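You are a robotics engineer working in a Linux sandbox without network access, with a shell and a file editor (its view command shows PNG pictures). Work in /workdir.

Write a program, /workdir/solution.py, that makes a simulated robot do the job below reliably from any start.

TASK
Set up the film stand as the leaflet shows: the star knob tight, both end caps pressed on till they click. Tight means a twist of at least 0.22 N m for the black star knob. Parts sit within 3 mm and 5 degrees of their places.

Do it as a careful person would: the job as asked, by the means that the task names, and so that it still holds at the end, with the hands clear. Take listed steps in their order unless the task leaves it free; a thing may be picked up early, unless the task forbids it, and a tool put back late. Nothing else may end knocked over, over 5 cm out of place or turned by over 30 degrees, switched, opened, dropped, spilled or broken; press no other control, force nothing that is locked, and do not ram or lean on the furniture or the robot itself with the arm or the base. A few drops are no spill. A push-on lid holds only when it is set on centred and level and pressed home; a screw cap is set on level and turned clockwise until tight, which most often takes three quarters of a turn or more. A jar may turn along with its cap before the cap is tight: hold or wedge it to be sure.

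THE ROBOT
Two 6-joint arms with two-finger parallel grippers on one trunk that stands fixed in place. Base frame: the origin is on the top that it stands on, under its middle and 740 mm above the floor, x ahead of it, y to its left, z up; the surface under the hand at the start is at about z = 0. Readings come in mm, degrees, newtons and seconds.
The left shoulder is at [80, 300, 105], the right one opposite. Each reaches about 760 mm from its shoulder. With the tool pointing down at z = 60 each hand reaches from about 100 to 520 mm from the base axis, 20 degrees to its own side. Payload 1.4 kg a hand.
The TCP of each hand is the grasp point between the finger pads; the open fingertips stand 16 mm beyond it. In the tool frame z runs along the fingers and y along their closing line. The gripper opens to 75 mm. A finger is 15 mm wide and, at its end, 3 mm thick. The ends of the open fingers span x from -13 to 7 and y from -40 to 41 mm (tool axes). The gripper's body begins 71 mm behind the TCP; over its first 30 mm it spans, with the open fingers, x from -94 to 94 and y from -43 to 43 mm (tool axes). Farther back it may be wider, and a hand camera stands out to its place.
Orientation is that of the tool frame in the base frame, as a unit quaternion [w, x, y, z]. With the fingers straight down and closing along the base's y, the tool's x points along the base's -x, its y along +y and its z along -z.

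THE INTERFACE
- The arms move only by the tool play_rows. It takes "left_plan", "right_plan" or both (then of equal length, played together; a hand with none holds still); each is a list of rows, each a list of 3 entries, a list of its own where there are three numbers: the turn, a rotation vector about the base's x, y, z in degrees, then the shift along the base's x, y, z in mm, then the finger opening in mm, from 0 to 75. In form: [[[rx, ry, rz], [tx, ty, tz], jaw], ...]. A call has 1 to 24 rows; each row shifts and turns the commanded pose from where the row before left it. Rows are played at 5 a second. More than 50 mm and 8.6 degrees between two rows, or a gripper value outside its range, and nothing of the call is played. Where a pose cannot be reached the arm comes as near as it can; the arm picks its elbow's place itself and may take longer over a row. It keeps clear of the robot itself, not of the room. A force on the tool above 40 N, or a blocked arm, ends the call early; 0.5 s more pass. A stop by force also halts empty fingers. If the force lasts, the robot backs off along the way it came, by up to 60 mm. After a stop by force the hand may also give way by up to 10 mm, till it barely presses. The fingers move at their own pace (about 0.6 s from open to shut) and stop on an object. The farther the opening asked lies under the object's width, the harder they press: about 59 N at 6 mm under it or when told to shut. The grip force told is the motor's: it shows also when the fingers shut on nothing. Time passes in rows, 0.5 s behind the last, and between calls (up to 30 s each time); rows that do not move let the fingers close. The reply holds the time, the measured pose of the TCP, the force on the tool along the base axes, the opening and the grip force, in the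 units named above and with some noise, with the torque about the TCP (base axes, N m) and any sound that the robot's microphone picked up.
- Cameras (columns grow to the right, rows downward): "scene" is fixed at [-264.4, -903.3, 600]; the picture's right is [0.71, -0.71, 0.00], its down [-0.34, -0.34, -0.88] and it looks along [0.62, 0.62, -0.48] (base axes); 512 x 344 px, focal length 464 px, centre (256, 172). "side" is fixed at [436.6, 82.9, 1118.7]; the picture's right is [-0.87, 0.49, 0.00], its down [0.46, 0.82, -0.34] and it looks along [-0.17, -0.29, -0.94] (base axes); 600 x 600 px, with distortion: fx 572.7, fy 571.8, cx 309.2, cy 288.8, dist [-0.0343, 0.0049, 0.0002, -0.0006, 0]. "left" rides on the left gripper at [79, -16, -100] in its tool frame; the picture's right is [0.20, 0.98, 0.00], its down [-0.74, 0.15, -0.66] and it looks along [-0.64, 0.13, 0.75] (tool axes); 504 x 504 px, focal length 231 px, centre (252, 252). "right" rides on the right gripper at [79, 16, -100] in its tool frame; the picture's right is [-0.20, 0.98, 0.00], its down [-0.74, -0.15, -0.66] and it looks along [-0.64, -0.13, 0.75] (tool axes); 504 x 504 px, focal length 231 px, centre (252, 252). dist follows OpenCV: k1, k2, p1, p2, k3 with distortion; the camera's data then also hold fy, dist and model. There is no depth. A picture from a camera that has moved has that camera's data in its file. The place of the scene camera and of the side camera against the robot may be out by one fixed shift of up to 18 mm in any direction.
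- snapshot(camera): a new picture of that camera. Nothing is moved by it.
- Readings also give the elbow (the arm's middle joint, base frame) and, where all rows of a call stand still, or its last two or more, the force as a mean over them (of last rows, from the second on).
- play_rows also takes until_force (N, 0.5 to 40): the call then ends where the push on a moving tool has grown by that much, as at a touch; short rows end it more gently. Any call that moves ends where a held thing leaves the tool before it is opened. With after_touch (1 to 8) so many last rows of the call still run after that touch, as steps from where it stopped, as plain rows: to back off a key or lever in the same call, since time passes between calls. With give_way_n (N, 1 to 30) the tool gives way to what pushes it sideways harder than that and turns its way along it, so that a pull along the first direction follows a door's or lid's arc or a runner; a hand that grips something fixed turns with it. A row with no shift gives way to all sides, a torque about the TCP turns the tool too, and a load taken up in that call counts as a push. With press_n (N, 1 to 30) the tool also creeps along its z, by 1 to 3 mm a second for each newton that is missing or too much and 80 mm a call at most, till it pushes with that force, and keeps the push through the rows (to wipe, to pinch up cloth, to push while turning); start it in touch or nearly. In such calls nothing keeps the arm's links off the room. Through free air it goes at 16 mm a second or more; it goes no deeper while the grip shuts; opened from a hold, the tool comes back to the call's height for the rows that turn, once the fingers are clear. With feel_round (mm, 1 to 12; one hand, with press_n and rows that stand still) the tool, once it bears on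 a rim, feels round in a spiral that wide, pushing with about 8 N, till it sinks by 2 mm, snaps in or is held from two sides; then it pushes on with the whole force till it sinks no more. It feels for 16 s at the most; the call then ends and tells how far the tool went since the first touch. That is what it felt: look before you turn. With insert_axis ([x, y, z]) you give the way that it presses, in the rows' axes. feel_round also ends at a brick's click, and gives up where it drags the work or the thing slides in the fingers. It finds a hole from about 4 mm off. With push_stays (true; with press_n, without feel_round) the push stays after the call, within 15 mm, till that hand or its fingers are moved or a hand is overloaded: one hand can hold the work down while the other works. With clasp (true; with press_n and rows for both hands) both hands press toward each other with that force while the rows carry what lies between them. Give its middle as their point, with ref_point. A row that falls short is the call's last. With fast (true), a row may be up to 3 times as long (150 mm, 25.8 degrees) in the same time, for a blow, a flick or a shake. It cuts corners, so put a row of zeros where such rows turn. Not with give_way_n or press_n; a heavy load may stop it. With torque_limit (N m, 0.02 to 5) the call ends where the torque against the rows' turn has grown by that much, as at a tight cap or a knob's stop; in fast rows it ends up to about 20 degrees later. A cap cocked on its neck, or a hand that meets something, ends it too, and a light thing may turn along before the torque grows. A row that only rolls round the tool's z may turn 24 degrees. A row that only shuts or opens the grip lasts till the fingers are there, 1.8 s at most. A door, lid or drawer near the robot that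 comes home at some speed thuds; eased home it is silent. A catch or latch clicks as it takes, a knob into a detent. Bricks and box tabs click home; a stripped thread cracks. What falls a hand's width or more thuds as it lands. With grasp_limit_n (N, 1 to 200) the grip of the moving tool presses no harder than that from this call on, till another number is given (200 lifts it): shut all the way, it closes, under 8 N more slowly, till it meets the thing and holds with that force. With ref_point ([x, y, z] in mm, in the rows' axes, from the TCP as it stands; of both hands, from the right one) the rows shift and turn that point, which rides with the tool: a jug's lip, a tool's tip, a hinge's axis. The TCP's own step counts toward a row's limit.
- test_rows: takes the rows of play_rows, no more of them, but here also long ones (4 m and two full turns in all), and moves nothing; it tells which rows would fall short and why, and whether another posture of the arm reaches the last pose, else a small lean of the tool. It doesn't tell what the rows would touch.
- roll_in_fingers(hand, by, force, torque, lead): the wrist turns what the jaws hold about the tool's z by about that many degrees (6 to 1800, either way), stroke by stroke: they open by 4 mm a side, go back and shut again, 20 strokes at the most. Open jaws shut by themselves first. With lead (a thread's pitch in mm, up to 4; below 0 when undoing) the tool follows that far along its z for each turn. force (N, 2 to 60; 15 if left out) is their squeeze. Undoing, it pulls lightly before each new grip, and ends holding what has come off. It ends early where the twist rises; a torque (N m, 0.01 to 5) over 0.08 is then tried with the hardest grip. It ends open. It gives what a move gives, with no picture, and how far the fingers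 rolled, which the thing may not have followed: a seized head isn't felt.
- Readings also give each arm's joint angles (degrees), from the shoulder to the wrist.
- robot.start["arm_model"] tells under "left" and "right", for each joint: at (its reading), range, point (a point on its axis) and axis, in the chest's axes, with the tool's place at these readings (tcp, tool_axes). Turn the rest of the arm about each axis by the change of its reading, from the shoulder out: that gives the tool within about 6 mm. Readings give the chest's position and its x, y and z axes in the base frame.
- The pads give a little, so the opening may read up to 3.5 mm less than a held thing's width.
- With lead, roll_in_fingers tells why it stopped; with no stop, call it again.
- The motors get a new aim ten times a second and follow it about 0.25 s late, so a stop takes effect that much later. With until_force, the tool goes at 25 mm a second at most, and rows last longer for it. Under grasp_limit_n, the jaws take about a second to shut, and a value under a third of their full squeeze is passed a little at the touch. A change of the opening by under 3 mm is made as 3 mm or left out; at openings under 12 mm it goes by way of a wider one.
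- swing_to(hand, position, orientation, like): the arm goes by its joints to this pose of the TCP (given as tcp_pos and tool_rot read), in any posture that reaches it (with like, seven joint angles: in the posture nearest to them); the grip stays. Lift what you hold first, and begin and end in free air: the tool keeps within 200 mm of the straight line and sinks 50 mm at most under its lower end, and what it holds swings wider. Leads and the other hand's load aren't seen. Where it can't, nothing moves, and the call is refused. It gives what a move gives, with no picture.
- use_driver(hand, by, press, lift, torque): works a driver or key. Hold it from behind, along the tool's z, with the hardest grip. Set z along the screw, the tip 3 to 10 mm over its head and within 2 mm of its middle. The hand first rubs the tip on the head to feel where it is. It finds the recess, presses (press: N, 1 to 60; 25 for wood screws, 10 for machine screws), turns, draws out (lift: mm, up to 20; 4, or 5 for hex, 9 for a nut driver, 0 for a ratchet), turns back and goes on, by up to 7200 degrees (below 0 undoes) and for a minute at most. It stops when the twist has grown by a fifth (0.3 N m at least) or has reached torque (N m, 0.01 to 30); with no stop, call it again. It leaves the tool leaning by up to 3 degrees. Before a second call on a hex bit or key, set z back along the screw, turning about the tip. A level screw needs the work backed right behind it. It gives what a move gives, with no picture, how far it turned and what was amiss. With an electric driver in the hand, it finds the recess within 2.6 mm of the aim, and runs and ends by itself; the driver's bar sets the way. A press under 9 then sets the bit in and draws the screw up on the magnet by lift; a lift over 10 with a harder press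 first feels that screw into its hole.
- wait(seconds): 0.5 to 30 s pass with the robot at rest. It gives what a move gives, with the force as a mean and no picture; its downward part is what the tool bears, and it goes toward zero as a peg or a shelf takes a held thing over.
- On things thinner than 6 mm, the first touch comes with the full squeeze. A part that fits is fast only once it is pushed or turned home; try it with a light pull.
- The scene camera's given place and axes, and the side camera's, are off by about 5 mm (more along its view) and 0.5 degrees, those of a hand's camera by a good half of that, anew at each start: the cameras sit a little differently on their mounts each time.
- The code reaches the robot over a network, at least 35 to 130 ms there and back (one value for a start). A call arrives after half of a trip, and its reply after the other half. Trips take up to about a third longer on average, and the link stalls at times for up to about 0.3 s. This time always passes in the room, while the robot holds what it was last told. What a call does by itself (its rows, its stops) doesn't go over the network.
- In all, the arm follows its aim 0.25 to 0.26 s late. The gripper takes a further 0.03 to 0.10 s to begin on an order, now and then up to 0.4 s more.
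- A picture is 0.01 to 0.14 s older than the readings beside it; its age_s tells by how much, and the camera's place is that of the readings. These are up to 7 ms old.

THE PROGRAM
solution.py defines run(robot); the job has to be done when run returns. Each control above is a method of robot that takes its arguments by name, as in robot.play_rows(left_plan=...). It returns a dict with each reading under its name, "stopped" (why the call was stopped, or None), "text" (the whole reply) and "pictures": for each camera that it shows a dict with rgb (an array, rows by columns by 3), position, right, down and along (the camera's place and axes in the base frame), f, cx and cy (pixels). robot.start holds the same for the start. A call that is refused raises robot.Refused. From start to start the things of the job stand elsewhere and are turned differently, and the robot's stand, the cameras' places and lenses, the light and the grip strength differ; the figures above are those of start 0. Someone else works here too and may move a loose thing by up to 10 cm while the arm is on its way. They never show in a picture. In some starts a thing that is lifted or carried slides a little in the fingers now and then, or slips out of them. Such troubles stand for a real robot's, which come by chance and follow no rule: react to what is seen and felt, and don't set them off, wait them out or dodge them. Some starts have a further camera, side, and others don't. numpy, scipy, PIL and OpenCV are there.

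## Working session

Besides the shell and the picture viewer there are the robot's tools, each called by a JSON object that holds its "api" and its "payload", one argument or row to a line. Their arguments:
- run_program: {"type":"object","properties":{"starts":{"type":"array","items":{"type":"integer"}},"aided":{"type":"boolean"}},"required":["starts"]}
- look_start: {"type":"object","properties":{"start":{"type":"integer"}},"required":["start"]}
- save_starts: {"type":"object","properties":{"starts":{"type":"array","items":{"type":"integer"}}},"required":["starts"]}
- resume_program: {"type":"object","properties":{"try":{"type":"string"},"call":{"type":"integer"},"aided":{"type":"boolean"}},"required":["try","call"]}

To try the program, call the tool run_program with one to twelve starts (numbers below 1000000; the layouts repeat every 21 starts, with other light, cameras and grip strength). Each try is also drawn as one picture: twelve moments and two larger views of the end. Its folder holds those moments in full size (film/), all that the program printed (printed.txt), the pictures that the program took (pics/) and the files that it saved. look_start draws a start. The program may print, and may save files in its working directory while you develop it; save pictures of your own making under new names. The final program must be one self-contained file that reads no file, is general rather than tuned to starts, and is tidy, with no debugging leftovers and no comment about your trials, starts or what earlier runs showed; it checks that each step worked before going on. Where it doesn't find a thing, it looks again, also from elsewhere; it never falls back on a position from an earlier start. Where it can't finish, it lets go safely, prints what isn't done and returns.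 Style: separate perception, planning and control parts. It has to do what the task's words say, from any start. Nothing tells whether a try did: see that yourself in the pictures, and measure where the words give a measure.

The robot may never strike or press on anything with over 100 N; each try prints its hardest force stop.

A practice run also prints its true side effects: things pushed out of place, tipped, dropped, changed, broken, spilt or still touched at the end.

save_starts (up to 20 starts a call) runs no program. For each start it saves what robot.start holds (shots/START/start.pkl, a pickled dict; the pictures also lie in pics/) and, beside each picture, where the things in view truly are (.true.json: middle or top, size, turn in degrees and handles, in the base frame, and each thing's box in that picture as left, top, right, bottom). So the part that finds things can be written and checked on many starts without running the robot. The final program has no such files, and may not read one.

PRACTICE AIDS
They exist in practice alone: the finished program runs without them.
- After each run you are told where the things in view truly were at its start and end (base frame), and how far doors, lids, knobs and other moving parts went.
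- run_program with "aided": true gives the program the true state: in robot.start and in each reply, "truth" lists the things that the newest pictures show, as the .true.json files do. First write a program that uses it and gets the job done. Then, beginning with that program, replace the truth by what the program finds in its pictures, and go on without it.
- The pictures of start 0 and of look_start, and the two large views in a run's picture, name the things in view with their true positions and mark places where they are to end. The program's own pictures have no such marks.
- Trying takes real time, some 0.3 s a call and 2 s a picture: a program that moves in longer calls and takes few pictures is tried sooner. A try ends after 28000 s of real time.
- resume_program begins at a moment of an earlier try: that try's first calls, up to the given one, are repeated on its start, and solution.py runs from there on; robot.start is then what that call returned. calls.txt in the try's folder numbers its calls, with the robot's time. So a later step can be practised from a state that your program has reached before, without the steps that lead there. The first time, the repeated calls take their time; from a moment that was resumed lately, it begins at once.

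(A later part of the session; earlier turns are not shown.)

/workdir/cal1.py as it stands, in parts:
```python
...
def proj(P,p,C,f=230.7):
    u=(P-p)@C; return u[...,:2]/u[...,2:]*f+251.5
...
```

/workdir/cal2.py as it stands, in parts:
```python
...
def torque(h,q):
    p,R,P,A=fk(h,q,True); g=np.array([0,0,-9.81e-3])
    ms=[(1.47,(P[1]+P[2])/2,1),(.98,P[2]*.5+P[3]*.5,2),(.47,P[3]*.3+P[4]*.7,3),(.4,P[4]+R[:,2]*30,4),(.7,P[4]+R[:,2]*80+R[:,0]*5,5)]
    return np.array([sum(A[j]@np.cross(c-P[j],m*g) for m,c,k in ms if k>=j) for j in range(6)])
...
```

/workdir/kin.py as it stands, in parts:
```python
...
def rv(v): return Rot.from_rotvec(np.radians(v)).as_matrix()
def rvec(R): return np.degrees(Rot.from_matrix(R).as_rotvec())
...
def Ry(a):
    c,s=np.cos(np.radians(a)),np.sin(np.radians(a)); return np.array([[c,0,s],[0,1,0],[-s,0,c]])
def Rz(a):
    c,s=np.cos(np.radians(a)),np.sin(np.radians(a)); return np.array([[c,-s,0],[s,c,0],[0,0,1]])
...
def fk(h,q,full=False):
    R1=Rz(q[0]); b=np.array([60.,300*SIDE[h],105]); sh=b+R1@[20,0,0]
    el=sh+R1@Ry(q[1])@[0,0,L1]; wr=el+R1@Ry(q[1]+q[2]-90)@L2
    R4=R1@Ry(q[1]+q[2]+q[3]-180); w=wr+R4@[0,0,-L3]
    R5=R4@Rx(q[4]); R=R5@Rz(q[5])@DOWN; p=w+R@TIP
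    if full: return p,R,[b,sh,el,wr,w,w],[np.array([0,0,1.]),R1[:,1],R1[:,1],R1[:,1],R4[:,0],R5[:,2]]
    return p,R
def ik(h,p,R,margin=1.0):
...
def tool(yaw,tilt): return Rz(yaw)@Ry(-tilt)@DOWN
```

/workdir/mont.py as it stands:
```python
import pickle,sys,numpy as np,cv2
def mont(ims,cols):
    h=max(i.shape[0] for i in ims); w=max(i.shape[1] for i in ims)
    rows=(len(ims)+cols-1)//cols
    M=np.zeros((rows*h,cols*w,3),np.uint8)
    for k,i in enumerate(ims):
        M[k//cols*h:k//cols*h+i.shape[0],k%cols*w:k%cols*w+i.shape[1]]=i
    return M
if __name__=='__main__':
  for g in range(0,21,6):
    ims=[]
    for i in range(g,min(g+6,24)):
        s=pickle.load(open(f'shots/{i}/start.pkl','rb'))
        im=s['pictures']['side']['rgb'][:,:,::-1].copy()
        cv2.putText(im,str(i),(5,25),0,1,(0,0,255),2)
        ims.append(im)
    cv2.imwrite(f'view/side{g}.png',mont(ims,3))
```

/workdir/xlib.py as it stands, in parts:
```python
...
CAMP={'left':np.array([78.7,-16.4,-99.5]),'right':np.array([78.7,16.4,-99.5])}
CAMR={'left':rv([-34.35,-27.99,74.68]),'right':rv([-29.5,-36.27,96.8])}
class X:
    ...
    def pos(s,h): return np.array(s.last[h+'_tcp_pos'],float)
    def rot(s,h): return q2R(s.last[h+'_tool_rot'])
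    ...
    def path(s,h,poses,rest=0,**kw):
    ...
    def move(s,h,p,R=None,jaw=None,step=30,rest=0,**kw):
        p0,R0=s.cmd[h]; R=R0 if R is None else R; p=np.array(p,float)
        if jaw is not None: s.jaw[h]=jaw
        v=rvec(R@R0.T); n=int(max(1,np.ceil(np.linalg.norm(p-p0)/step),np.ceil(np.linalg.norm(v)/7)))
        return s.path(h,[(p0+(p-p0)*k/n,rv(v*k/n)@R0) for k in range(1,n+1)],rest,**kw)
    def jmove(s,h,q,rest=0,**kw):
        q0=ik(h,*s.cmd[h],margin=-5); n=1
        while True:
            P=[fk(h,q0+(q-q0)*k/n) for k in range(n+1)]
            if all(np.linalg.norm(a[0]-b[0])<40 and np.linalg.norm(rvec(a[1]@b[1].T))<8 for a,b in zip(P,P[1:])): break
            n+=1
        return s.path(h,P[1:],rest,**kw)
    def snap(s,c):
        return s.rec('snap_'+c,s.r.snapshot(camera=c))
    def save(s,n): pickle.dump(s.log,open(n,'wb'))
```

```bash
cd /workdir; cat > cal3.py <<'E'
import pickle,numpy as np
from cal1 import *
D=pickle.load(open('cal1.pkl','rb'))
exec(open('cal2.py').read().split('for s,L in D')[0].split("'rb'))")[1])
for s,L in D.items():
    h='left' if s==13 else 'right'; c0=np.array([368,244 if s==13 else -254,0.])
    for a,b in zip(L,L[1:]): b['dir']=np.clip((b['q']-a['q'])/1.,-1,1)
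    L=[I for I in L[1:] if I['N']>60]
    for I in L:
        p,R,P,A=fk(h,I['q'],True); I['J']=np.array([np.r_[np.radians(np.cross(a,I['p0']-o)),a] for a,o in zip(A,P)]).T; I['tau']=torque(h,I['q'])
        I['Rt']=R; I['sg']=(ik(h,*I['cmd'])-I['q'])
    def model(I,x):
        dq=x[6:12]+x[18:24]*I['tau']+x[24:30]*I['dir']+x[30:36]*np.tanh(I['tau']/np.array([1,.5,1,.1,.05,.02])); d=I['J']@dq; R=I['Rt']
        p=I['p0']+d[:3]+R@x[12:15]; C=rv(d[3:]+R@x[15:18])@I['C0']
        Rp=Rz(x[5]); return Rp.T@(p-c0-[x[3],x[4],0]),Rp.T@C
    def res(x,w):
        dim=np.array([60,115,12.])+x[:3]; r=[]
        for I in L:
            p,C=model(I,x); r.append(((proj(I['U']*dim,p,C,230.7+x[36])-I['E'])*I['n']).sum(1))
        return np.r_[np.concatenate(r),x*w]
    base=np.r_[[.01]*6,[1]*6,[.3]*3,[3]*3]
    for name,w in [('dir',np.r_[base,[1e3]*6,[.1]*6,[1e3]*6,1e3]),('all',np.r_[base,[3]*6,[.1]*6,[1]*6,.1])]:
        r=least_squares(res,np.zeros(37),args=(w,),loss='soft_l1',f_scale=.5); x=r.x
        print(s,name,'rms',(np.median(np.abs(r.fun))*1.48).round(2),'dim',x[:3].round(1),'pl',x[3:6].round(1),'dq',x[6:12].round(2),'cam',x[12:18].round(1),'\n     sag',x[18:24].round(2),'dir',x[24:30].round(2),'bl',x[30:].round(2))
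E
time python3 cal3.py
```

```text
13 dir rms 0.39 dim [-0.9 -0.3 -2. ] pl [ 5.7  0.  -0.1] dq [ 0.04  0.75 -1.06 -0.72 -0.53  2.12] cam [ 1.   1.4 -4.5  0.2 -0.3 -0.2] 
     sag [ 0.    0.05  0.   -0.    0.    0.  ] dir [-0.07 -0.01 -0.   -0.01 -0.02 -0.04] bl [-0.    0.12 -0.   -0.    0.07  0.    0.  ]
13 all rms 0.31 dim [-1.   0.1 -1.5] pl [ 6.2 -1.3 -0.4] dq [-0.15  0.98 -1.18  2.02 -0.54  2.19] cam [ 0.4  1.5 -3.9  0.2 -0.3 -0.1] 
     sag [ 0.   -0.    0.17 -0.18 -0.28  0.01] dir [-0.07 -0.   -0.01 -0.01 -0.01 -0.03] bl [ 0.    0.26 -1.2  -2.43  0.13  0.08 -1.35]
14 dir rms 0.38 dim [-0.7 -0.1 -1.5] pl [1.5 3.2 0.8] dq [ 0.7   0.35 -0.22  0.51  0.21  1.35] cam [ 0.1 -1.3 -2.6 -0.  -0.3 -0.1] 
     sag [ 0.  0.  0. -0.  0.  0.] dir [-0.09 -0.03 -0.02 -0.   -0.04 -0.  ] bl [ 0.  0. -0.  0.  0.  0. -0.]
14 all rms 0.36 dim [-0.9 -0.2 -1.4] pl [ 2.  -1.5 -0. ] dq [-0.12  0.32 -0.72  0.29  0.2   1.44] cam [ 0.4 -1.2  0.9  0.  -0.5 -0.1] 
     sag [-0.   -0.02  0.09  0.09  0.6  -0.01] dir [-0.09 -0.03 -0.02 -0.01 -0.04 -0.01] bl [ 0.    0.28 -0.72  0.85  0.03 -0.03 -0.83]
20 dir rms 0.37 dim [-0.9 -0.3 -1.9] pl [-0.5 -3.2 -0.1] dq [ 0.15  0.59 -0.38  0.69 -1.    0.32] cam [ 0.9 -3.  -0.3 -0.3 -0.5  0. ] 
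     sag [-0.    0.01  0.   -0.    0.    0.  ] dir [-0.1  -0.01 -0.02 -0.   -0.06  0.02] bl [ 0.  0. -0. -0.  0.  0. -0.]
20 all rms 0.31 dim [-1.  -0.1 -1. ] pl [  2.7 -31.   -5.2] dq [-5.    0.47 -0.65  0.93 -0.95  0.35] cam [ 1.  -3.2 -0.8 -0.3 -0.6 -0. ] 
     sag [ 0.    0.    0.14 -0.25 -0.29 -0.02] dir [-0.09 -0.03 -0.02  0.   -0.05  0.02] bl [ 0.    0.25 -0.65  0.13  0.06  0.12 -0.51]
35 dir rms 0.35 dim [-0.6 -0.1 -1.8] pl [1.4 2.2 0.6] dq [ 0.47  0.25 -0.18  0.53  0.22  1.08] cam [ 1.5  0.3 -0.8 -0.   0.1 -0.1] 
     sag [-0.  0. -0. -0.  0.  0.] dir [-0.11 -0.02 -0.02 -0.   -0.06 -0.01] bl [-0.  0. -0.  0.  0.  0. -0.]
35 all rms 0.3 dim [-0.8 -0.2 -1.4] pl [ 1.6 -0.9  0.1] dq [-0.05  0.21 -0.64  0.83  0.23  1.1 ] cam [ 1.8  0.4  2.   0.  -0.1 -0.1] 
     sag [ 0.   -0.02  0.09  0.05  0.39 -0.01] dir [-0.09 -0.02 -0.02 -0.01 -0.05 -0.  ] bl [-0.    0.28 -0.65  0.26  0.05  0.02 -0.93]
real	0m18.559s
user	0m36.046s
sys	0m0.242s
```

```bash
cd /workdir
cat > solution.py <<'E'
import sys; sys.path.insert(0,'/workdir')
from xlib import *
def lookat(h,tg,yaw,tilt,dist,up=-14):
    R=tool(yaw,tilt); d=R@CAMR[h]@np.array([0,np.sin(np.radians(up)),np.cos(np.radians(up))]); return np.array(tg)-d*dist-R@CAMP[h],R
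def run(robot):
    x=X(robot); x.verbose=False
    T={t['name']:t['centre'] for t in robot.start['truth']}
    if robot.start['left_tcp_pos'][1]>500:
        h='left'
        x.move(h,x.pos(h)+[0,0,40],Rz(68)@Ry(-15)@Rz(-68)@x.rot(h))
        for n,c in [('yellow',[234,474,15]),('roll',[352,547,30]),('ring',[454,564,5]),('red',[330,409,15]),('cork',[227,266,5]),('cap',[281,141,8]),('knob',[221,141,12])]:
            az=np.degrees(np.arctan2(c[1]-300,c[0]-60)); c=np.array(c,float)
            for tilt,dy,ds in[(0,0,170),(25,0,170),(12,30,170)]:
                for dist in np.arange(130,300,10):
                    p,R=lookat(h,c,az+dy,tilt,dist); q=ik(h,p,R)
                    if q is not None and p[2]>c[2]*2+24 and (p+R@CAMP[h])[2]>c[2]*2+50 and (n!='knob' or p[2]>50): break
                else: print('no',n,tilt); continue
                if tilt==0:
                    x.move(h,x.pos(h)*[1,1,0]+[0,0,120]); x.jmove(h,ik(h,p*[1,1,0]+[0,0,130],tool(az,10)))
                x.jmove(h,q,rest=2); x.snap(h); x.log[-1][1]['what']=n
        x.move(h,x.pos(h)*[1,1,0]+[0,0,140])
        x.jmove(h,ik(h,np.array([300,60,230.]),tool(-45,25)),rest=2)
        pl,Rl=x.cmd[h]
        for yaw,tilt,dist in[(80,35,330),(50,35,330),(100,50,300),(60,60,300)]:
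            p,R=lookat('right',pl-Rl[:,2]*70,yaw,tilt,dist,-25); q=ik('right',p,R)
            if q is None or p[2]<100: print('no',yaw,p); continue
            x.jmove('right',q,rest=2); x.snap('right'); x.log[-1][1]['what']='grip'
            for ro in (-90,0,60):
                q=ik(h,pl,Rl); q[5]+=ro; x.jmove(h,q,rest=2); x.snap('right'); x.log[-1][1]['what']='grip'
    else:
        h='right'; x.move(h,[400,-297,180],tool(0,20))
        for n,c in [('bar',[238,-198,5]),('roller',[253,-227,55]),('cap',[266,-587,8]),('knob',[371,-678,12])]:
            az=np.degrees(np.arctan2(c[1]+300,c[0]-60)); c=np.array(c,float)
            for tilt,dy,ds in[(0,0,170),(20,0,170),(12,30,170)]:
                for dist in np.arange(130,300,10):
                    p,R=lookat(h,c,az+dy,tilt,dist); q=ik(h,p,R)
                    if q is not None and p[2]>(100 if n in('bar','roller') else c[2]*2+24): break
                else: print('no',n,tilt); continue
                if tilt==0:
                    x.jmove(h,ik(h,p*[1,1,0]+[0,0,150],tool(az,20)))
                x.jmove(h,q,rest=2); x.snap(h); x.log[-1][1]['what']=n
    x.save('log.pkl')
E
```

```text
(no output)
```

{"api": "run_program", "payload": {
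  "starts": [13,0],
  "aided": true
}}

```text
start 13: the program crashed; ended at 22 s after 22 calls; force stops 0; side effects: none; picture: runs/006_start13/film.png
truly, at the start (base frame, mm): cork brake disc middle [227.0, 266.0, 5.0], turned 145.0 degrees; red core plug middle [330.0, 409.0, 15.0], turned -174.0 degrees; black film roll middle [352.0, 547.0, 30.0], turned 76.0 degrees; yellow core plug middle [234.0, 474.0, 15.0], turned 76.0 degrees; steel pressure ring middle [454.0, 564.0, 5.0], turned -147.0 degrees; white guide roller middle [350.0, -160.0, 38.0], turned 111.0 degrees; white guide roller middle [363.0, 10.0, 11.0], turned 109.0 degrees; tie bar middle [480.0, -89.0, 5.0], turned -9.0 degrees; black star knob middle [221.0, 141.0, 12.0], turned -62.0 degrees; green end cap middle [281.0, 141.0, 8.0], turned 96.0 degrees; green end cap middle [326.0, -43.0, 8.0], turned -72.0 degrees; roller holder middle [427.0, 33.0, 20.0], turned -72.0 degrees
truly, at the end (base frame, mm): cork brake disc middle [227.0, 266.0, 5.0], turned 145.0 degrees; red core plug middle [330.0, 409.0, 15.0], turned -174.0 degrees; black film roll middle [385.0, 566.0, 27.0], turned -30.0 degrees; yellow core plug middle [234.0, 474.0, 15.0], turned 76.0 degrees; steel pressure ring middle [454.0, 564.0, 5.0], turned -147.0 degrees; white guide roller middle [350.0, -160.0, 38.0], turned 111.0 degrees; white guide roller middle [363.0, 10.0, 11.0], turned 109.0 degrees; tie bar middle [480.0, -89.0, 5.0], turned -9.0 degrees; black star knob middle [221.0, 141.0, 12.0], turned -62.0 degrees; green end cap middle [281.0, 141.0, 8.0], turned 96.0 degrees; green end cap middle [326.0, -43.0, 8.0], turned -72.0 degrees; leaflet middle [605.0, 282.0,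 133.0], turned -94.0 degrees; roller holder middle [427.0, 33.0, 20.0], turned -72.0 degrees
no ring 0
move left [455.6 568.9 120. ] err [  0.   -0.6 -11.6] [ 0.2 -0.3 -0.1] F [-0.7, -0.2, 1.1] M [-0.01, 0.01, -0.03] w 74.9 0.1 t 22.3 ['left hand out of reach, approached as far as the arm can: row 3 (row 3: joint 4 at its end (1 is at the shoulder); short by 14.0 mm and 0.0 degrees)']
Traceback (most recent call last):
  File "solution.py", line 19, in run
    x.move(h,x.pos(h)*[1,1,0]+[0,0,120]); x.jmove(h,ik(h,p*[1,1,0]+[0,0,130],tool(az,10)))
                                          ~~~~~~~^^^^^^^^^^^^^^^^^^^^^^^^^^^^^^^^^^^^^^^^^
  File "/workdir/xlib.py", line 37, in jmove
    P=[fk(h,q0+(q-q0)*k/n) for k in range(n+1)]
                ~^~~
TypeError: unsupported operand type(s) for -: 'float' and 'NoneType'

start 0: the program ran to its end; ended at 28 s after 26 calls; force stops 0; side effects: none; picture: runs/006_start0/film.png
truly, at the start (base frame, mm): cork brake disc middle [344.0, 16.0, 5.0], turned -126.0 degrees; red core plug middle [520.0, 46.0, 15.0], turned 92.0 degrees; black film roll middle [454.0, -71.0, 30.0], turned 80.0 degrees; yellow core plug middle [146.0, -27.0, 15.0], turned 171.0 degrees; steel pressure ring middle [390.0, 150.0, 5.0], turned -4.0 degrees; white guide roller middle [481.0, -252.0, 38.0], turned 125.0 degrees; white guide roller middle [253.0, -227.0, 38.0], turned -173.0 degrees; tie bar middle [238.0, -198.0, 5.0], turned 162.0 degrees; black star knob middle [371.0, -678.0, 12.0], turned -105.0 degrees; green end cap middle [250.0, -327.0, 8.0], turned -105.0 degrees; green end cap middle [266.0, -587.0, 8.0], turned 151.0 degrees; roller holder middle [420.0, -485.0, 20.0], turned -90.0 degrees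; leaflet middle [634.0, -231.0, 133.0], turned -97.0 degrees
truly, at the end (base frame, mm): cork brake disc middle [344.0, 16.0, 5.0], turned -126.0 degrees; red core plug middle [520.0, 46.0, 15.0], turned 92.0 degrees; black film roll middle [454.0, -71.0, 30.0], turned 80.0 degrees; yellow core plug middle [146.0, -27.0, 15.0], turned 171.0 degrees; steel pressure ring middle [390.0, 150.0, 5.0], turned -4.0 degrees; white guide roller middle [481.0, -252.0, 38.0], turned 125.0 degrees; white guide roller middle [253.0, -227.0, 38.0], turned -173.0 degrees; tie bar middle [238.0, -198.0, 5.0], turned 162.0 degrees; black star knob middle [371.0, -678.0, 12.0], turned -105.0 degrees; green end cap middle [250.0, -327.0, 8.0], turned -105.0 degrees; green end cap middle [266.0, -587.0, 8.0], turned 151.0 degrees; roller holder middle [420.0, -485.0, 20.0], turned -90.0 degrees
move right [ 178.2 -225.6  102.7] err [3.2 1.9 1.4] [-1.2  1.8  0.4] F [0.0, 0.4, 1.1] M [-0.02, 0.03, 0.04] w 75.0 0.1 t 6.1 ["right hand out of reach, approached as far as the arm can: row 3 (row 3: the arm would meet the robot's body; short by 4.0 mm and 2.0 degrees)"]
move right [ 211.1 -234.6  103.1] err [-29.4  10.    0.7] [  3.8  -4.2 -29.2] F [-0.7, -1.0, -0.9] M [0.0, 0.0, 0.02] w 75.0 0.0 t 7.0 ["right hand out of reach, approached as far as the arm can: row 1 (row 1: the arm would meet the robot's body; short by 6.0 mm and 7.0 degrees)"]
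no knob 0
```

```bash
cd /workdir; cat > crop.py <<'E'
import cv2,glob,sys,json,numpy as np
from mont import mont
def crops(files,c=(252,190),r=85,k=3,cols=4):
    return mont([cv2.resize(cv2.imread(f)[c[1]-r:c[1]+r,c[0]-r:c[0]+r],None,fx=k,fy=k,interpolation=cv2.INTER_CUBIC) for f in files],cols)
if __name__=='__main__':
    F=[f for d in sys.argv[1:] for f in sorted(glob.glob(d+'/pics/*.png')) if '/000_' not in f]; print(len(F))
    cv2.imwrite('view/a.png',crops(F,k=2.3,cols=5))
E
python3 crop.py runs/006_start13 runs/006_start0
```

```text
19
```

View /workdir/view/a.png

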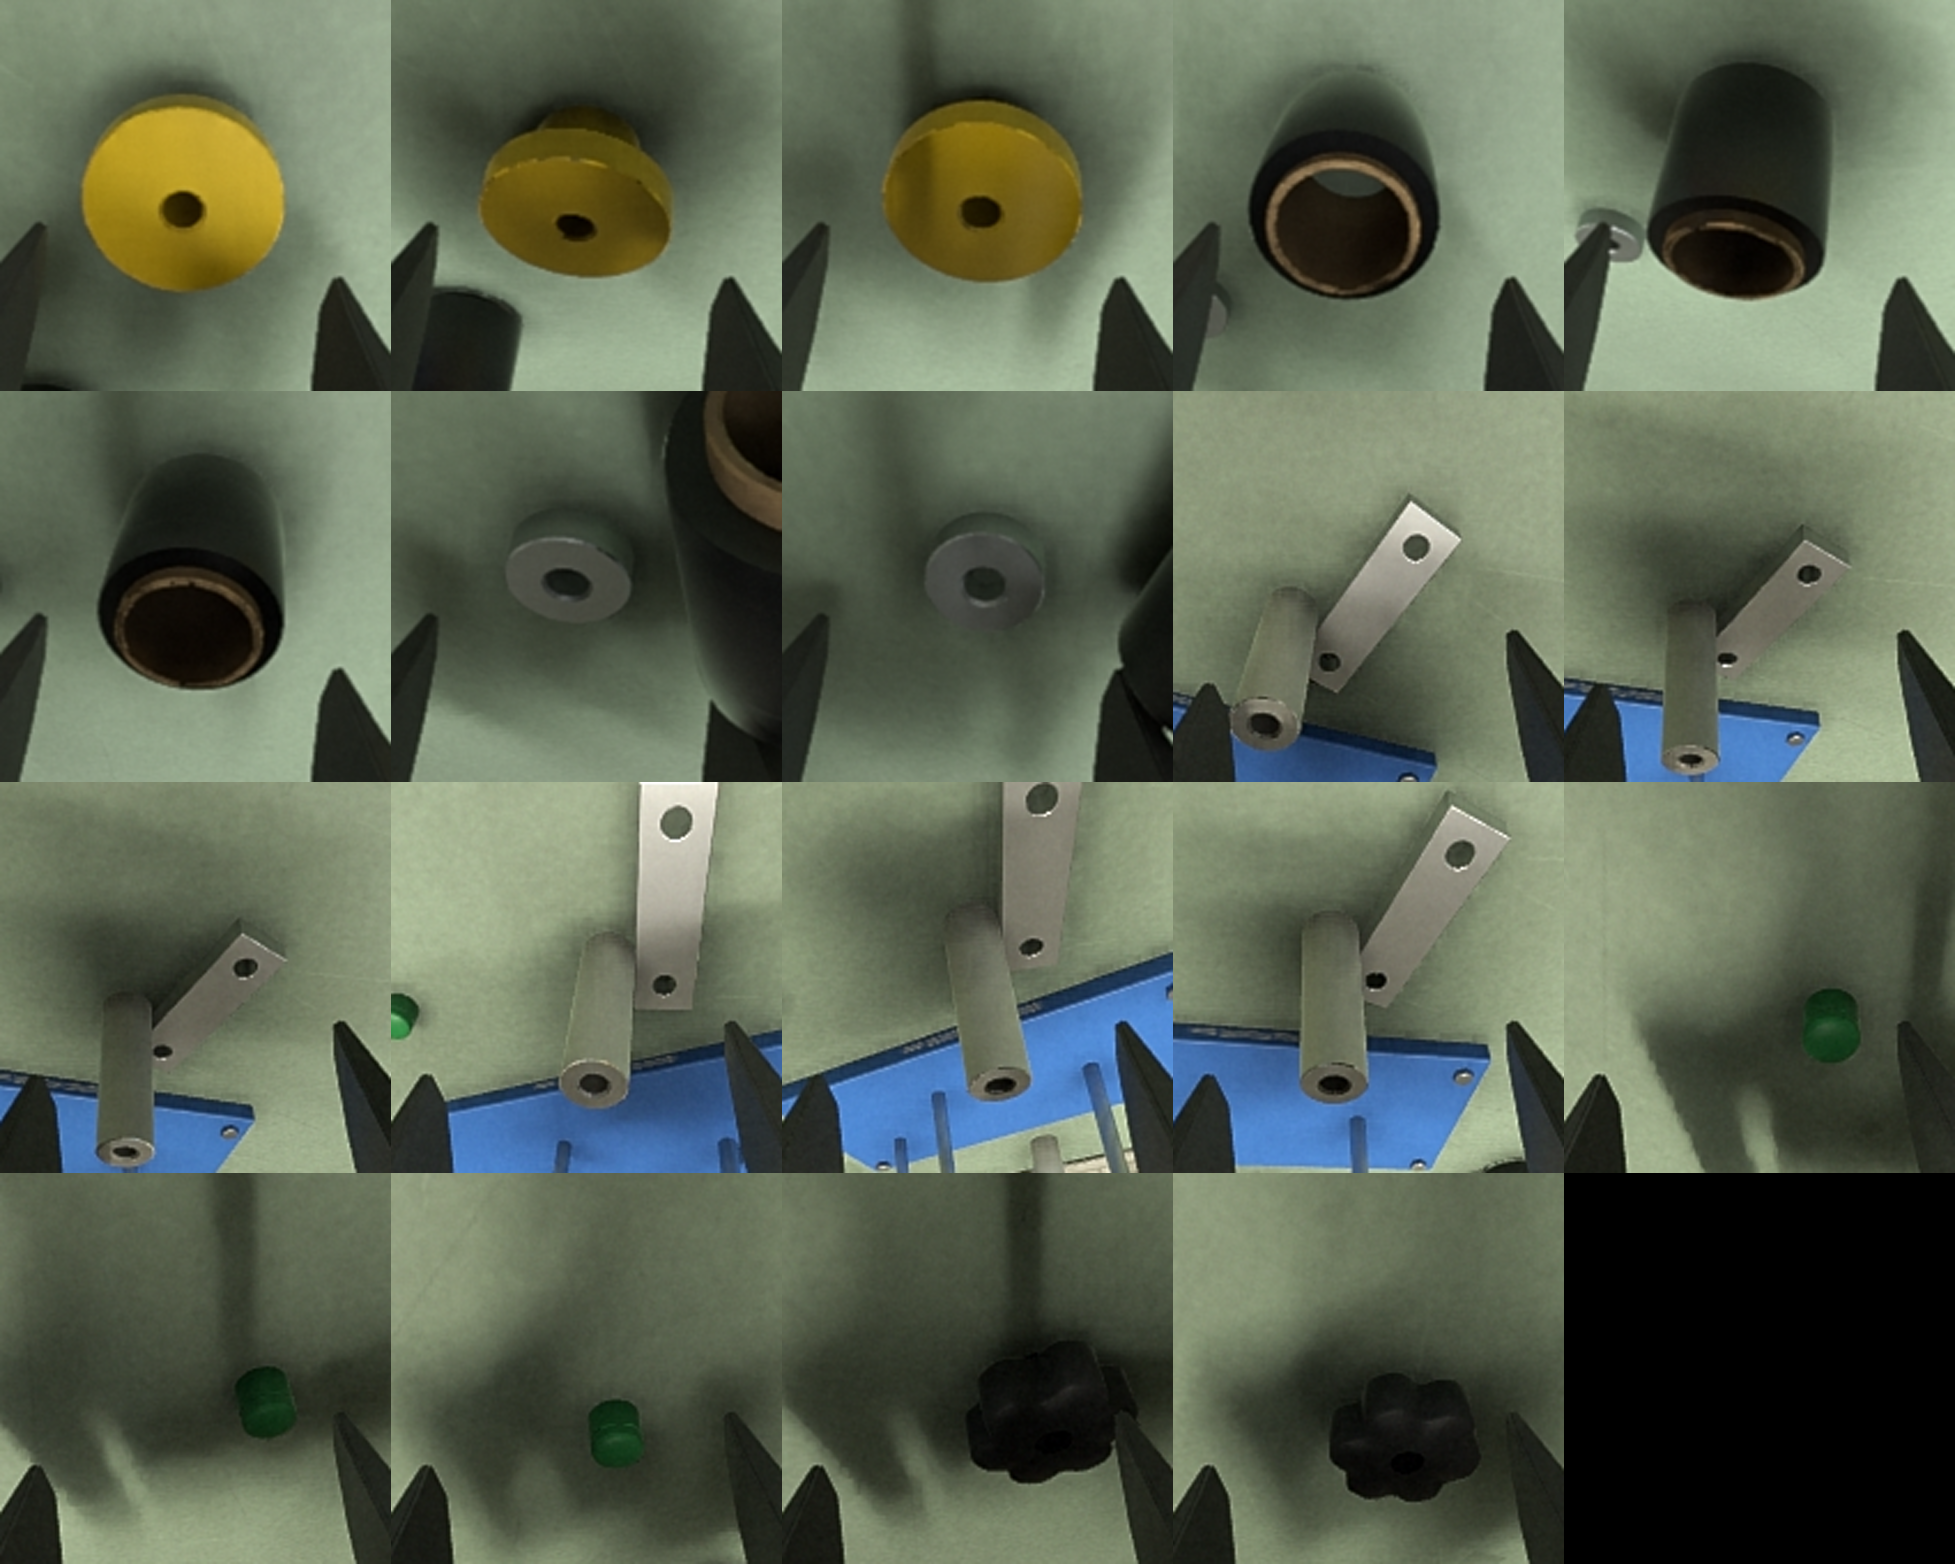

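```bash
cd /workdir; cat > solution.py <<'E'
import sys; sys.path.insert(0,'/workdir')
from xlib import *
import time
def lookat(h,tg,yaw,tilt,dist,up=-14):
    R=tool(yaw,tilt); d=R@CAMR[h]@np.array([0,np.sin(np.radians(up)),np.cos(np.radians(up))]); return np.array(tg)-d*dist-R@CAMP[h],R
def run(robot):
    x=X(robot); x.verbose=False
    h='left'
    x.move(h,x.pos(h)+[0,0,40],Rz(68)@Ry(-15)@Rz(-68)@x.rot(h))
    for n,c in [('red',[330,409,15]),('cork',[227,266,5]),('knob',[221,141,12]),('cap',[281,141,8])]:
        az=np.degrees(np.arctan2(c[1]-300,c[0]-60)); c=np.array(c,float)
        for k,(tilt,dy) in enumerate([(0,0),(-10,0)] if n=='cork' else [(0,0),(25,0)]):
            p,R=lookat(h,c,az+dy,tilt,150 if n!='cap' else 170); q=ik(h,p,R)
            if k==0: x.move(h,x.pos(h)*[1,1,0]+[0,0,140]); x.jmove(h,ik(h,p*[1,1,0]+[0,0,140],tool(az,5)))
            x.jmove(h,q,rest=2); x.snap(h); x.log[-1][1]['what']=n
    x.move(h,x.pos(h)*[1,1,0]+[0,0,140])
    x.jmove(h,ik(h,np.array([300,60,230.]),tool(-45,25)),rest=2)
    pl,Rl=x.cmd[h]; ql=ik(h,pl,Rl)
    for yaw,tilt,dist in[(60,50,330),(90,70,330)]:
        p,R=lookat('right',pl-Rl[:,2]*70,yaw,tilt,dist,-25); q=ik('right',p,R)
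        if q is None or p[2]<100: print('no',yaw,p); continue
        x.jmove('right',q,rest=2)
        for ro in (-90,-45,0,45,90):
            q=ql.copy(); q[5]+=ro; x.jmove(h,q,rest=2); x.snap('right'); x.log[-1][1]['what']='grip'
    x.jmove('right',np.array([-20,-10,90,70,0,0.]),rest=2)
    x.jmove(h,np.array([-30,-10,90,70,0,0.]),rest=2)
    x.save('log.pkl')
    rng=np.random.default_rng(0); out=[]; p0,R0=x.cmd[h]; t=time.time()
    while len(out)<900:
        if len(out)%2: p=np.array([rng.uniform(-40,260),rng.uniform(-60,240),rng.uniform(5,160)])
        else:
            a=rng.uniform(-2,1.5); r=rng.uniform(90,260); p=np.array([60+r*np.cos(a),300+r*np.sin(a),rng.uniform(5,200)])
        az=np.degrees(np.arctan2(p[1]-300,p[0]-60)); R=tool(az+rng.uniform(-120,120),rng.uniform(-35,35)); q=ik(h,p,R)
        if q is None: continue
        r=robot.test_rows(left_plan=[[list(rvec(R@R0.T)),list(p-p0),75]]); out.append((q,r['text']))
    pickle.dump(out,open('tests.pkl','wb')); print(time.time()-t, r)
E
```

```text
(no output)
```

{"api": "run_program", "payload": {
  "starts": [13]
}}

```text
start 13: the program ran to its end; ended at 83 s after 929 calls; force stops 0; side effects: none; picture: runs/007_start13/film.png
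truly, at the start (base frame, mm): cork brake disc middle [227.0, 266.0, 5.0], turned 145.0 degrees; red core plug middle [330.0, 409.0, 15.0], turned -174.0 degrees; black film roll middle [352.0, 547.0, 30.0], turned 76.0 degrees; yellow core plug middle [234.0, 474.0, 15.0], turned 76.0 degrees; steel pressure ring middle [454.0, 564.0, 5.0], turned -147.0 degrees; white guide roller middle [350.0, -160.0, 38.0], turned 111.0 degrees; white guide roller middle [363.0, 10.0, 11.0], turned 109.0 degrees; tie bar middle [480.0, -89.0, 5.0], turned -9.0 degrees; black star knob middle [221.0, 141.0, 12.0], turned -62.0 degrees; green end cap middle [281.0, 141.0, 8.0], turned 96.0 degrees; green end cap middle [326.0, -43.0, 8.0], turned -72.0 degrees; roller holder middle [427.0, 33.0, 20.0], turned -72.0 degrees
truly, at the end (base frame, mm): cork brake disc middle [227.0, 266.0, 5.0], turned 145.0 degrees; red core plug middle [330.0, 409.0, 15.0], turned -174.0 degrees; black film roll middle [352.0, 547.0, 30.0], turned 76.0 degrees; yellow core plug middle [234.0, 474.0, 15.0], turned 76.0 degrees; steel pressure ring middle [454.0, 564.0, 5.0], turned -147.0 degrees; white guide roller middle [350.0, -160.0, 38.0], turned 111.0 degrees; white guide roller middle [363.0, 10.0, 11.0], turned 109.0 degrees; tie bar middle [480.0, -89.0, 5.0], turned -9.0 degrees; black star knob middle [221.0, 141.0, 12.0], turned -62.0 degrees; green end cap middle [281.0, 141.0, 8.0], turned 96.0 degrees; green end cap middle [326.0, -43.0, 8.0], turned -72.0 degrees; roller holder middle [427.0, 33.0, 20.0], turned -72.0 degrees; leaflet middle [605.0, 282.0, 133.0], turned -94.0 degrees
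no 60 [190.36414149 -68.28832919 425.13142108]
no 90 [ 276.8534418  -127.22976138  357.82319916]
68.23823571205139 {'stopped': None, 'text': "left hand would fall short: row 1 (row 1: the arm would meet the robot's body; short by 3.0 mm and 0.0 degrees; no clear posture reaches the last pose from here; it does with the tool turned by [-11.0, 28.0, 5.0] degrees about the base axes)", 'left hand would fall short': "row 1 (row 1: the arm would meet the robot's body; short by 3.0 mm and 0.0 degrees; no clear posture reaches the last pose from here; it does with the tool turned by [-11.0, 28.0, 5.0] degrees about the base axes)", 'pictures': {}}
```

```bash
cd /workdir; python3 - <<'E'
import pickle,collections,re
from xlib import *
T=pickle.load(open('runs/007_start13/tests.pkl','rb'))
print(collections.Counter(re.sub(r'[-\d.]+','#',t)[:110] for q,t in T).most_common(8))
import matplotlib
E
python3 - <<'E'
import pickle,re,cv2
from xlib import *
T=pickle.load(open('runs/007_start13/tests.pkl','rb'))
im=np.full((900,1800,3),255,np.uint8)
for q,t in T:
    p,R=fk('left',q); bad='short' in t and 'would fall' in t
    c=p+R@CAMP['left']; b=p+R@[-44,0,-90]
    for k,v in enumerate((p,c,b)):
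        cv2.circle(im,(int(k*600+150+v[0]*1.3),int(750-v[1]*1.3)),3,(0,0,255) if bad else (0,160,0),-1)
for k in range(3):
    for o in ((0,0),(60,300)): cv2.circle(im,(int(k*600+150+o[0]*1.3),int(750-o[1]*1.3)),65,(0,0,0),1)
cv2.imwrite('view/b.png',im)
rng=np.random.default_rng(0); pl,Rl=np.array([300,40,200.]),tool(-45,25); tg=pl-Rl[:,2]*70; best=[]
for i in range(60000):
    q=rng.uniform([-20,-80,10,-85,-60,-110],[90,60,170,85,60,110]); p,R=fk('right',q); c=p+R@CAMP['right']; u=(tg-c)@(R@CAMR['right']); 
    uv=u[:2]/u[2]*230.7+252
    if 200<u[2] and np.linalg.norm(u)<290 and abs(uv[0]-252)<50 and 90<uv[1]<140 and min(p[2],c[2])>130 and p[0]<350 and np.hypot(*p[:2])>200 and np.hypot(*c[:2])>150 and np.hypot(c[0]-60,c[1]+300)>150 and np.linalg.norm(p-tg)>160: print(q.round(),p.round(),c.round())
E
python3 crop.py runs/007_start13
```

```text
[('every row is in reach', 617), ("left hand would fall short: row # (row #: the arm would meet the robot's body; short by # mm and # degrees; no", 240), ('left hand would fall short: row # (row #: joint # at its end (# is at the shoulder); short by # mm and # degre', 33), ("left hand would fall short: row # (row #: the arm would meet the robot's body; short by # mm and # degrees; an", 6), ('left hand would fall short: row # (row #: joint #, # at its end (# is at the shoulder); short by # mm and # de', 4)]
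[ 14. -39. 127.  14.  52. -24.] [ 265. -103.  303.] [ 171. -178.  260.]
[ 26. -18.  86.  55.  43. -10.] [259. -70. 364.] [ 173. -164.  352.]
[ 58. -71. 167.  -9.  16.  71.] [198. -73. 221.] [ 237. -186.  176.]
[25.  4. 57. 77. 43.  8.] [310. -66. 364.] [ 236. -170.  366.]
[ 59. -14.  67.  70.   7.  27.] [211. -45. 393.] [ 176. -168.  380.]
[ 10. -18. 166. -73.  58. -92.] [265. -95. 214.] [ 155. -159.  202.]
[ 26. -13.  74.  80.  54.  82.] [257. -85. 371.] [ 293. -207.  352.]
8Traceback (most recent call last):
  File "<stdin>", line 5, in <module>
ModuleNotFoundError: No module named 'matplotlib'
```

View /workdir/view/a.png

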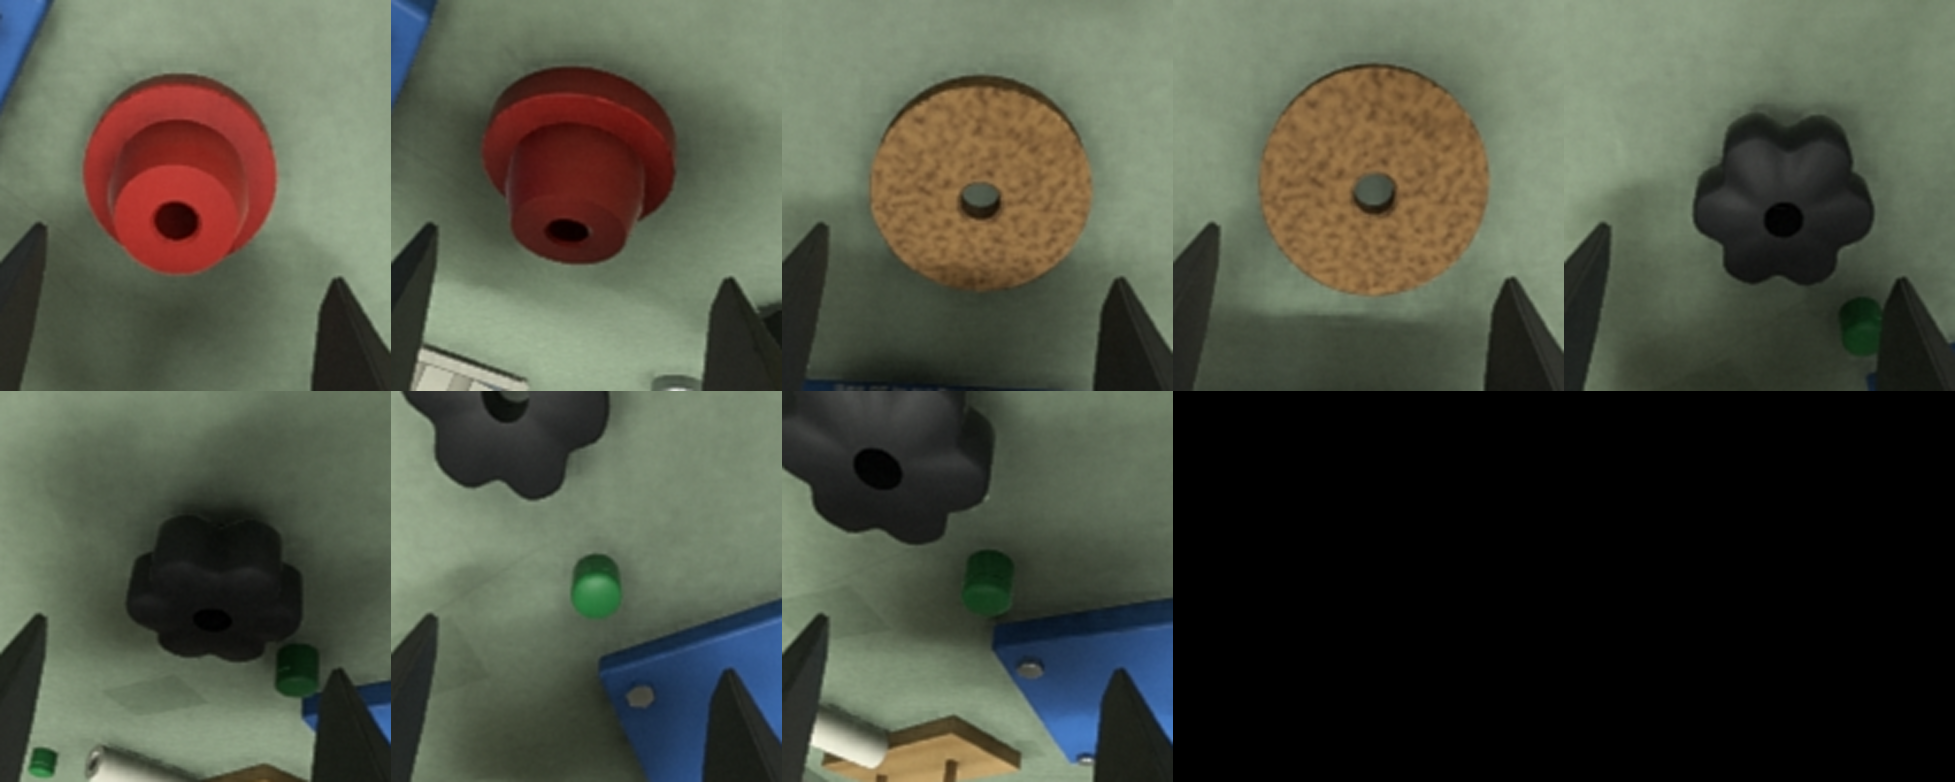

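View /workdir/view/b.png

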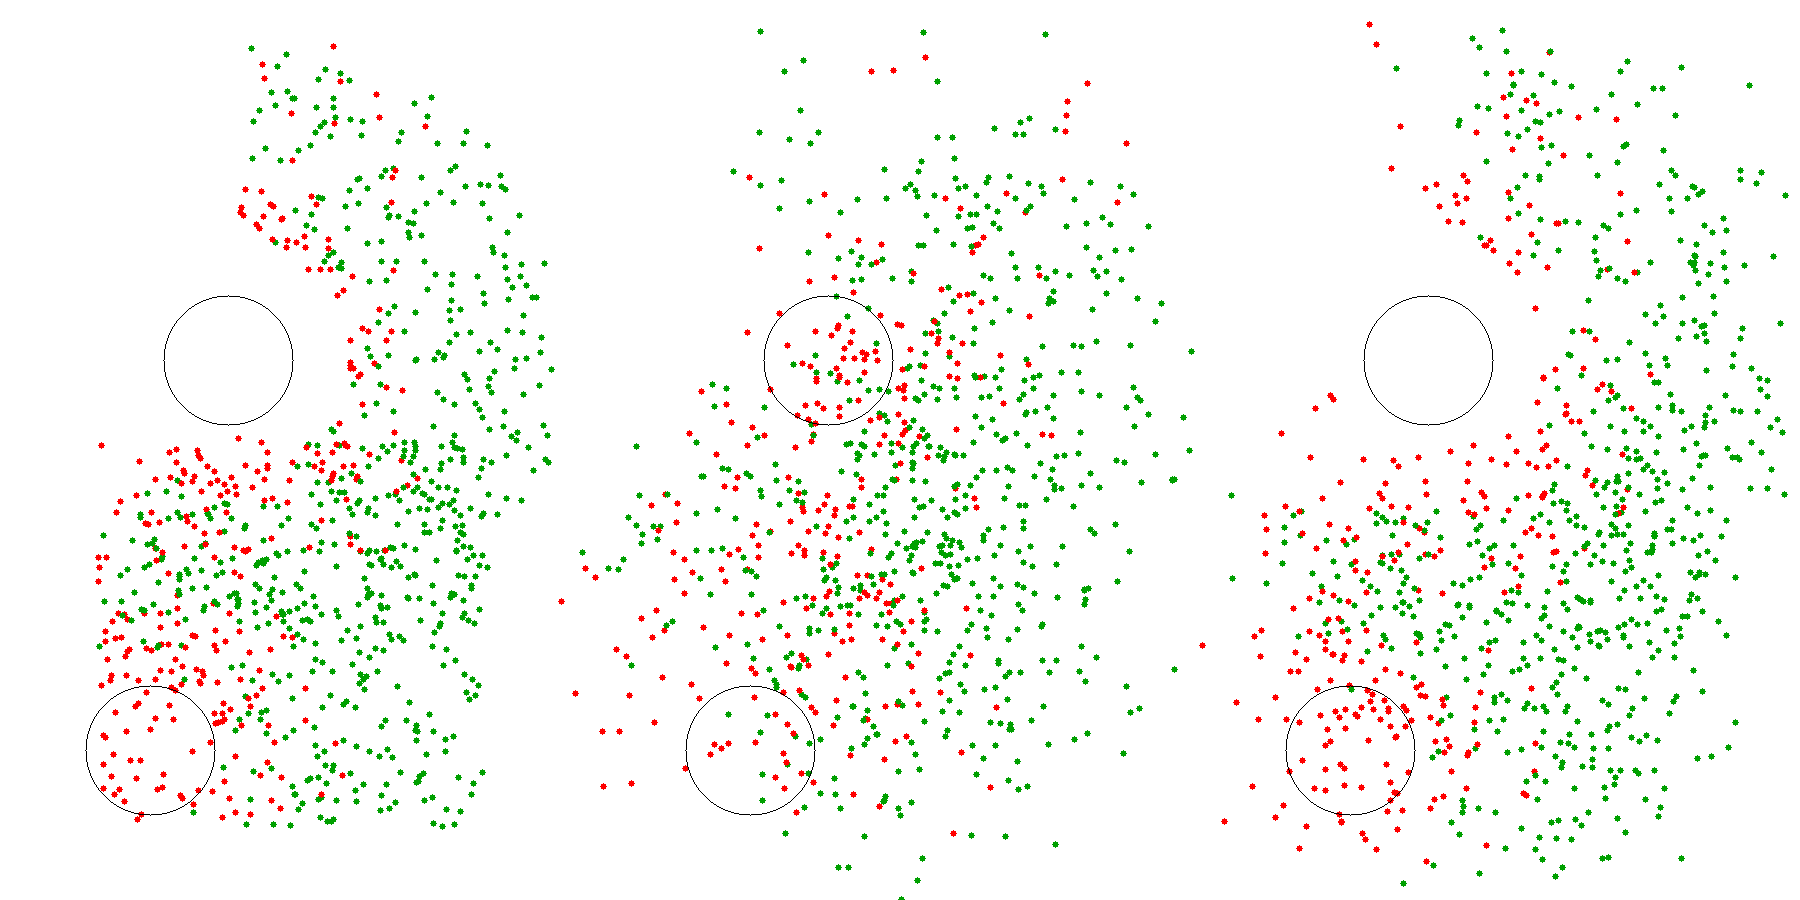

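```bash
cd /workdir; cat > solution.py <<'E'
import sys; sys.path.insert(0,'/workdir')
from xlib import *
def run(robot):
    x=X(robot); x.verbose=False
    h='left'
    x.move(h,x.pos(h)+[0,0,40],Rz(68)@Ry(-15)@Rz(-68)@x.rot(h)); x.move(h,x.pos(h)+[0,0,50])
    x.jmove(h,ik(h,np.array([300,40,200.]),tool(-45,25)),rest=2)
    ql=ik(h,*x.cmd[h])
    x.jmove('right',np.array([0,-30,110,30,30,-20.]))
    for q in [[8,-39,127,14,52,-24.]]:
        x.jmove('right',np.array(q),rest=2)
        for ro in (-100,-55,-10,35,80):
            q=ql.copy(); q[5]=ro; x.jmove(h,q,rest=2); x.snap('right'); x.log[-1][1]['what']='grip'
        x.jaw[h]=20
        for ro in (80,-10,-100):
            q=ql.copy(); q[5]=ro; x.jmove(h,q,rest=4); x.snap('right'); x.log[-1][1]['what']='grip'
    x.save('log.pkl')
E
```

```text
(no output)
```

{"api": "run_program", "payload": {
  "starts": [13]
}}

```text
start 13: the program ran to its end; ended at 33 s after 21 calls; force stops 0; side effects: none; picture: runs/008_start13/film.png
truly, at the start (base frame, mm): cork brake disc middle [227.0, 266.0, 5.0], turned 145.0 degrees; red core plug middle [330.0, 409.0, 15.0], turned -174.0 degrees; black film roll middle [352.0, 547.0, 30.0], turned 76.0 degrees; yellow core plug middle [234.0, 474.0, 15.0], turned 76.0 degrees; steel pressure ring middle [454.0, 564.0, 5.0], turned -147.0 degrees; white guide roller middle [350.0, -160.0, 38.0], turned 111.0 degrees; white guide roller middle [363.0, 10.0, 11.0], turned 109.0 degrees; tie bar middle [480.0, -89.0, 5.0], turned -9.0 degrees; black star knob middle [221.0, 141.0, 12.0], turned -62.0 degrees; green end cap middle [281.0, 141.0, 8.0], turned 96.0 degrees; green end cap middle [326.0, -43.0, 8.0], turned -72.0 degrees; roller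 holder middle [427.0, 33.0, 20.0], turned -72.0 degrees
truly, at the end (base frame, mm): cork brake disc middle [227.0, 266.0, 5.0], turned 145.0 degrees; red core plug middle [330.0, 409.0, 15.0], turned -174.0 degrees; black film roll middle [352.0, 547.0, 30.0], turned 76.0 degrees; yellow core plug middle [234.0, 474.0, 15.0], turned 76.0 degrees; steel pressure ring middle [454.0, 564.0, 5.0], turned -147.0 degrees; white guide roller middle [350.0, -160.0, 38.0], turned 111.0 degrees; white guide roller middle [363.0, 10.0, 11.0], turned 109.0 degrees; tie bar middle [480.0, -89.0, 5.0], turned -9.0 degrees; black star knob middle [221.0, 141.0, 12.0], turned -62.0 degrees; green end cap middle [281.0, 141.0, 8.0], turned 96.0 degrees; green end cap middle [326.0, -43.0, 8.0], turned -72.0 degrees; roller holder middle [427.0, 33.0, 20.0], turned -72.0 degrees; leaflet middle [605.0, 282.0, 133.0], turned -94.0 degrees
```

```bash
cd /workdir; python3 -c "
from crop import *
F=sorted(glob.glob('runs/008_start13/pics/*right.png'))[1:]
cv2.imwrite('view/a.png',mont([cv2.resize(((cv2.imread(f)[0:300,110:410][::-1,::-1]/255)**.6*255).astype(np.uint8),None,fx=1.66,fy=1.66,interpolation=cv2.INTER_CUBIC) for f in F],4))"
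```

```text
(no output)
```

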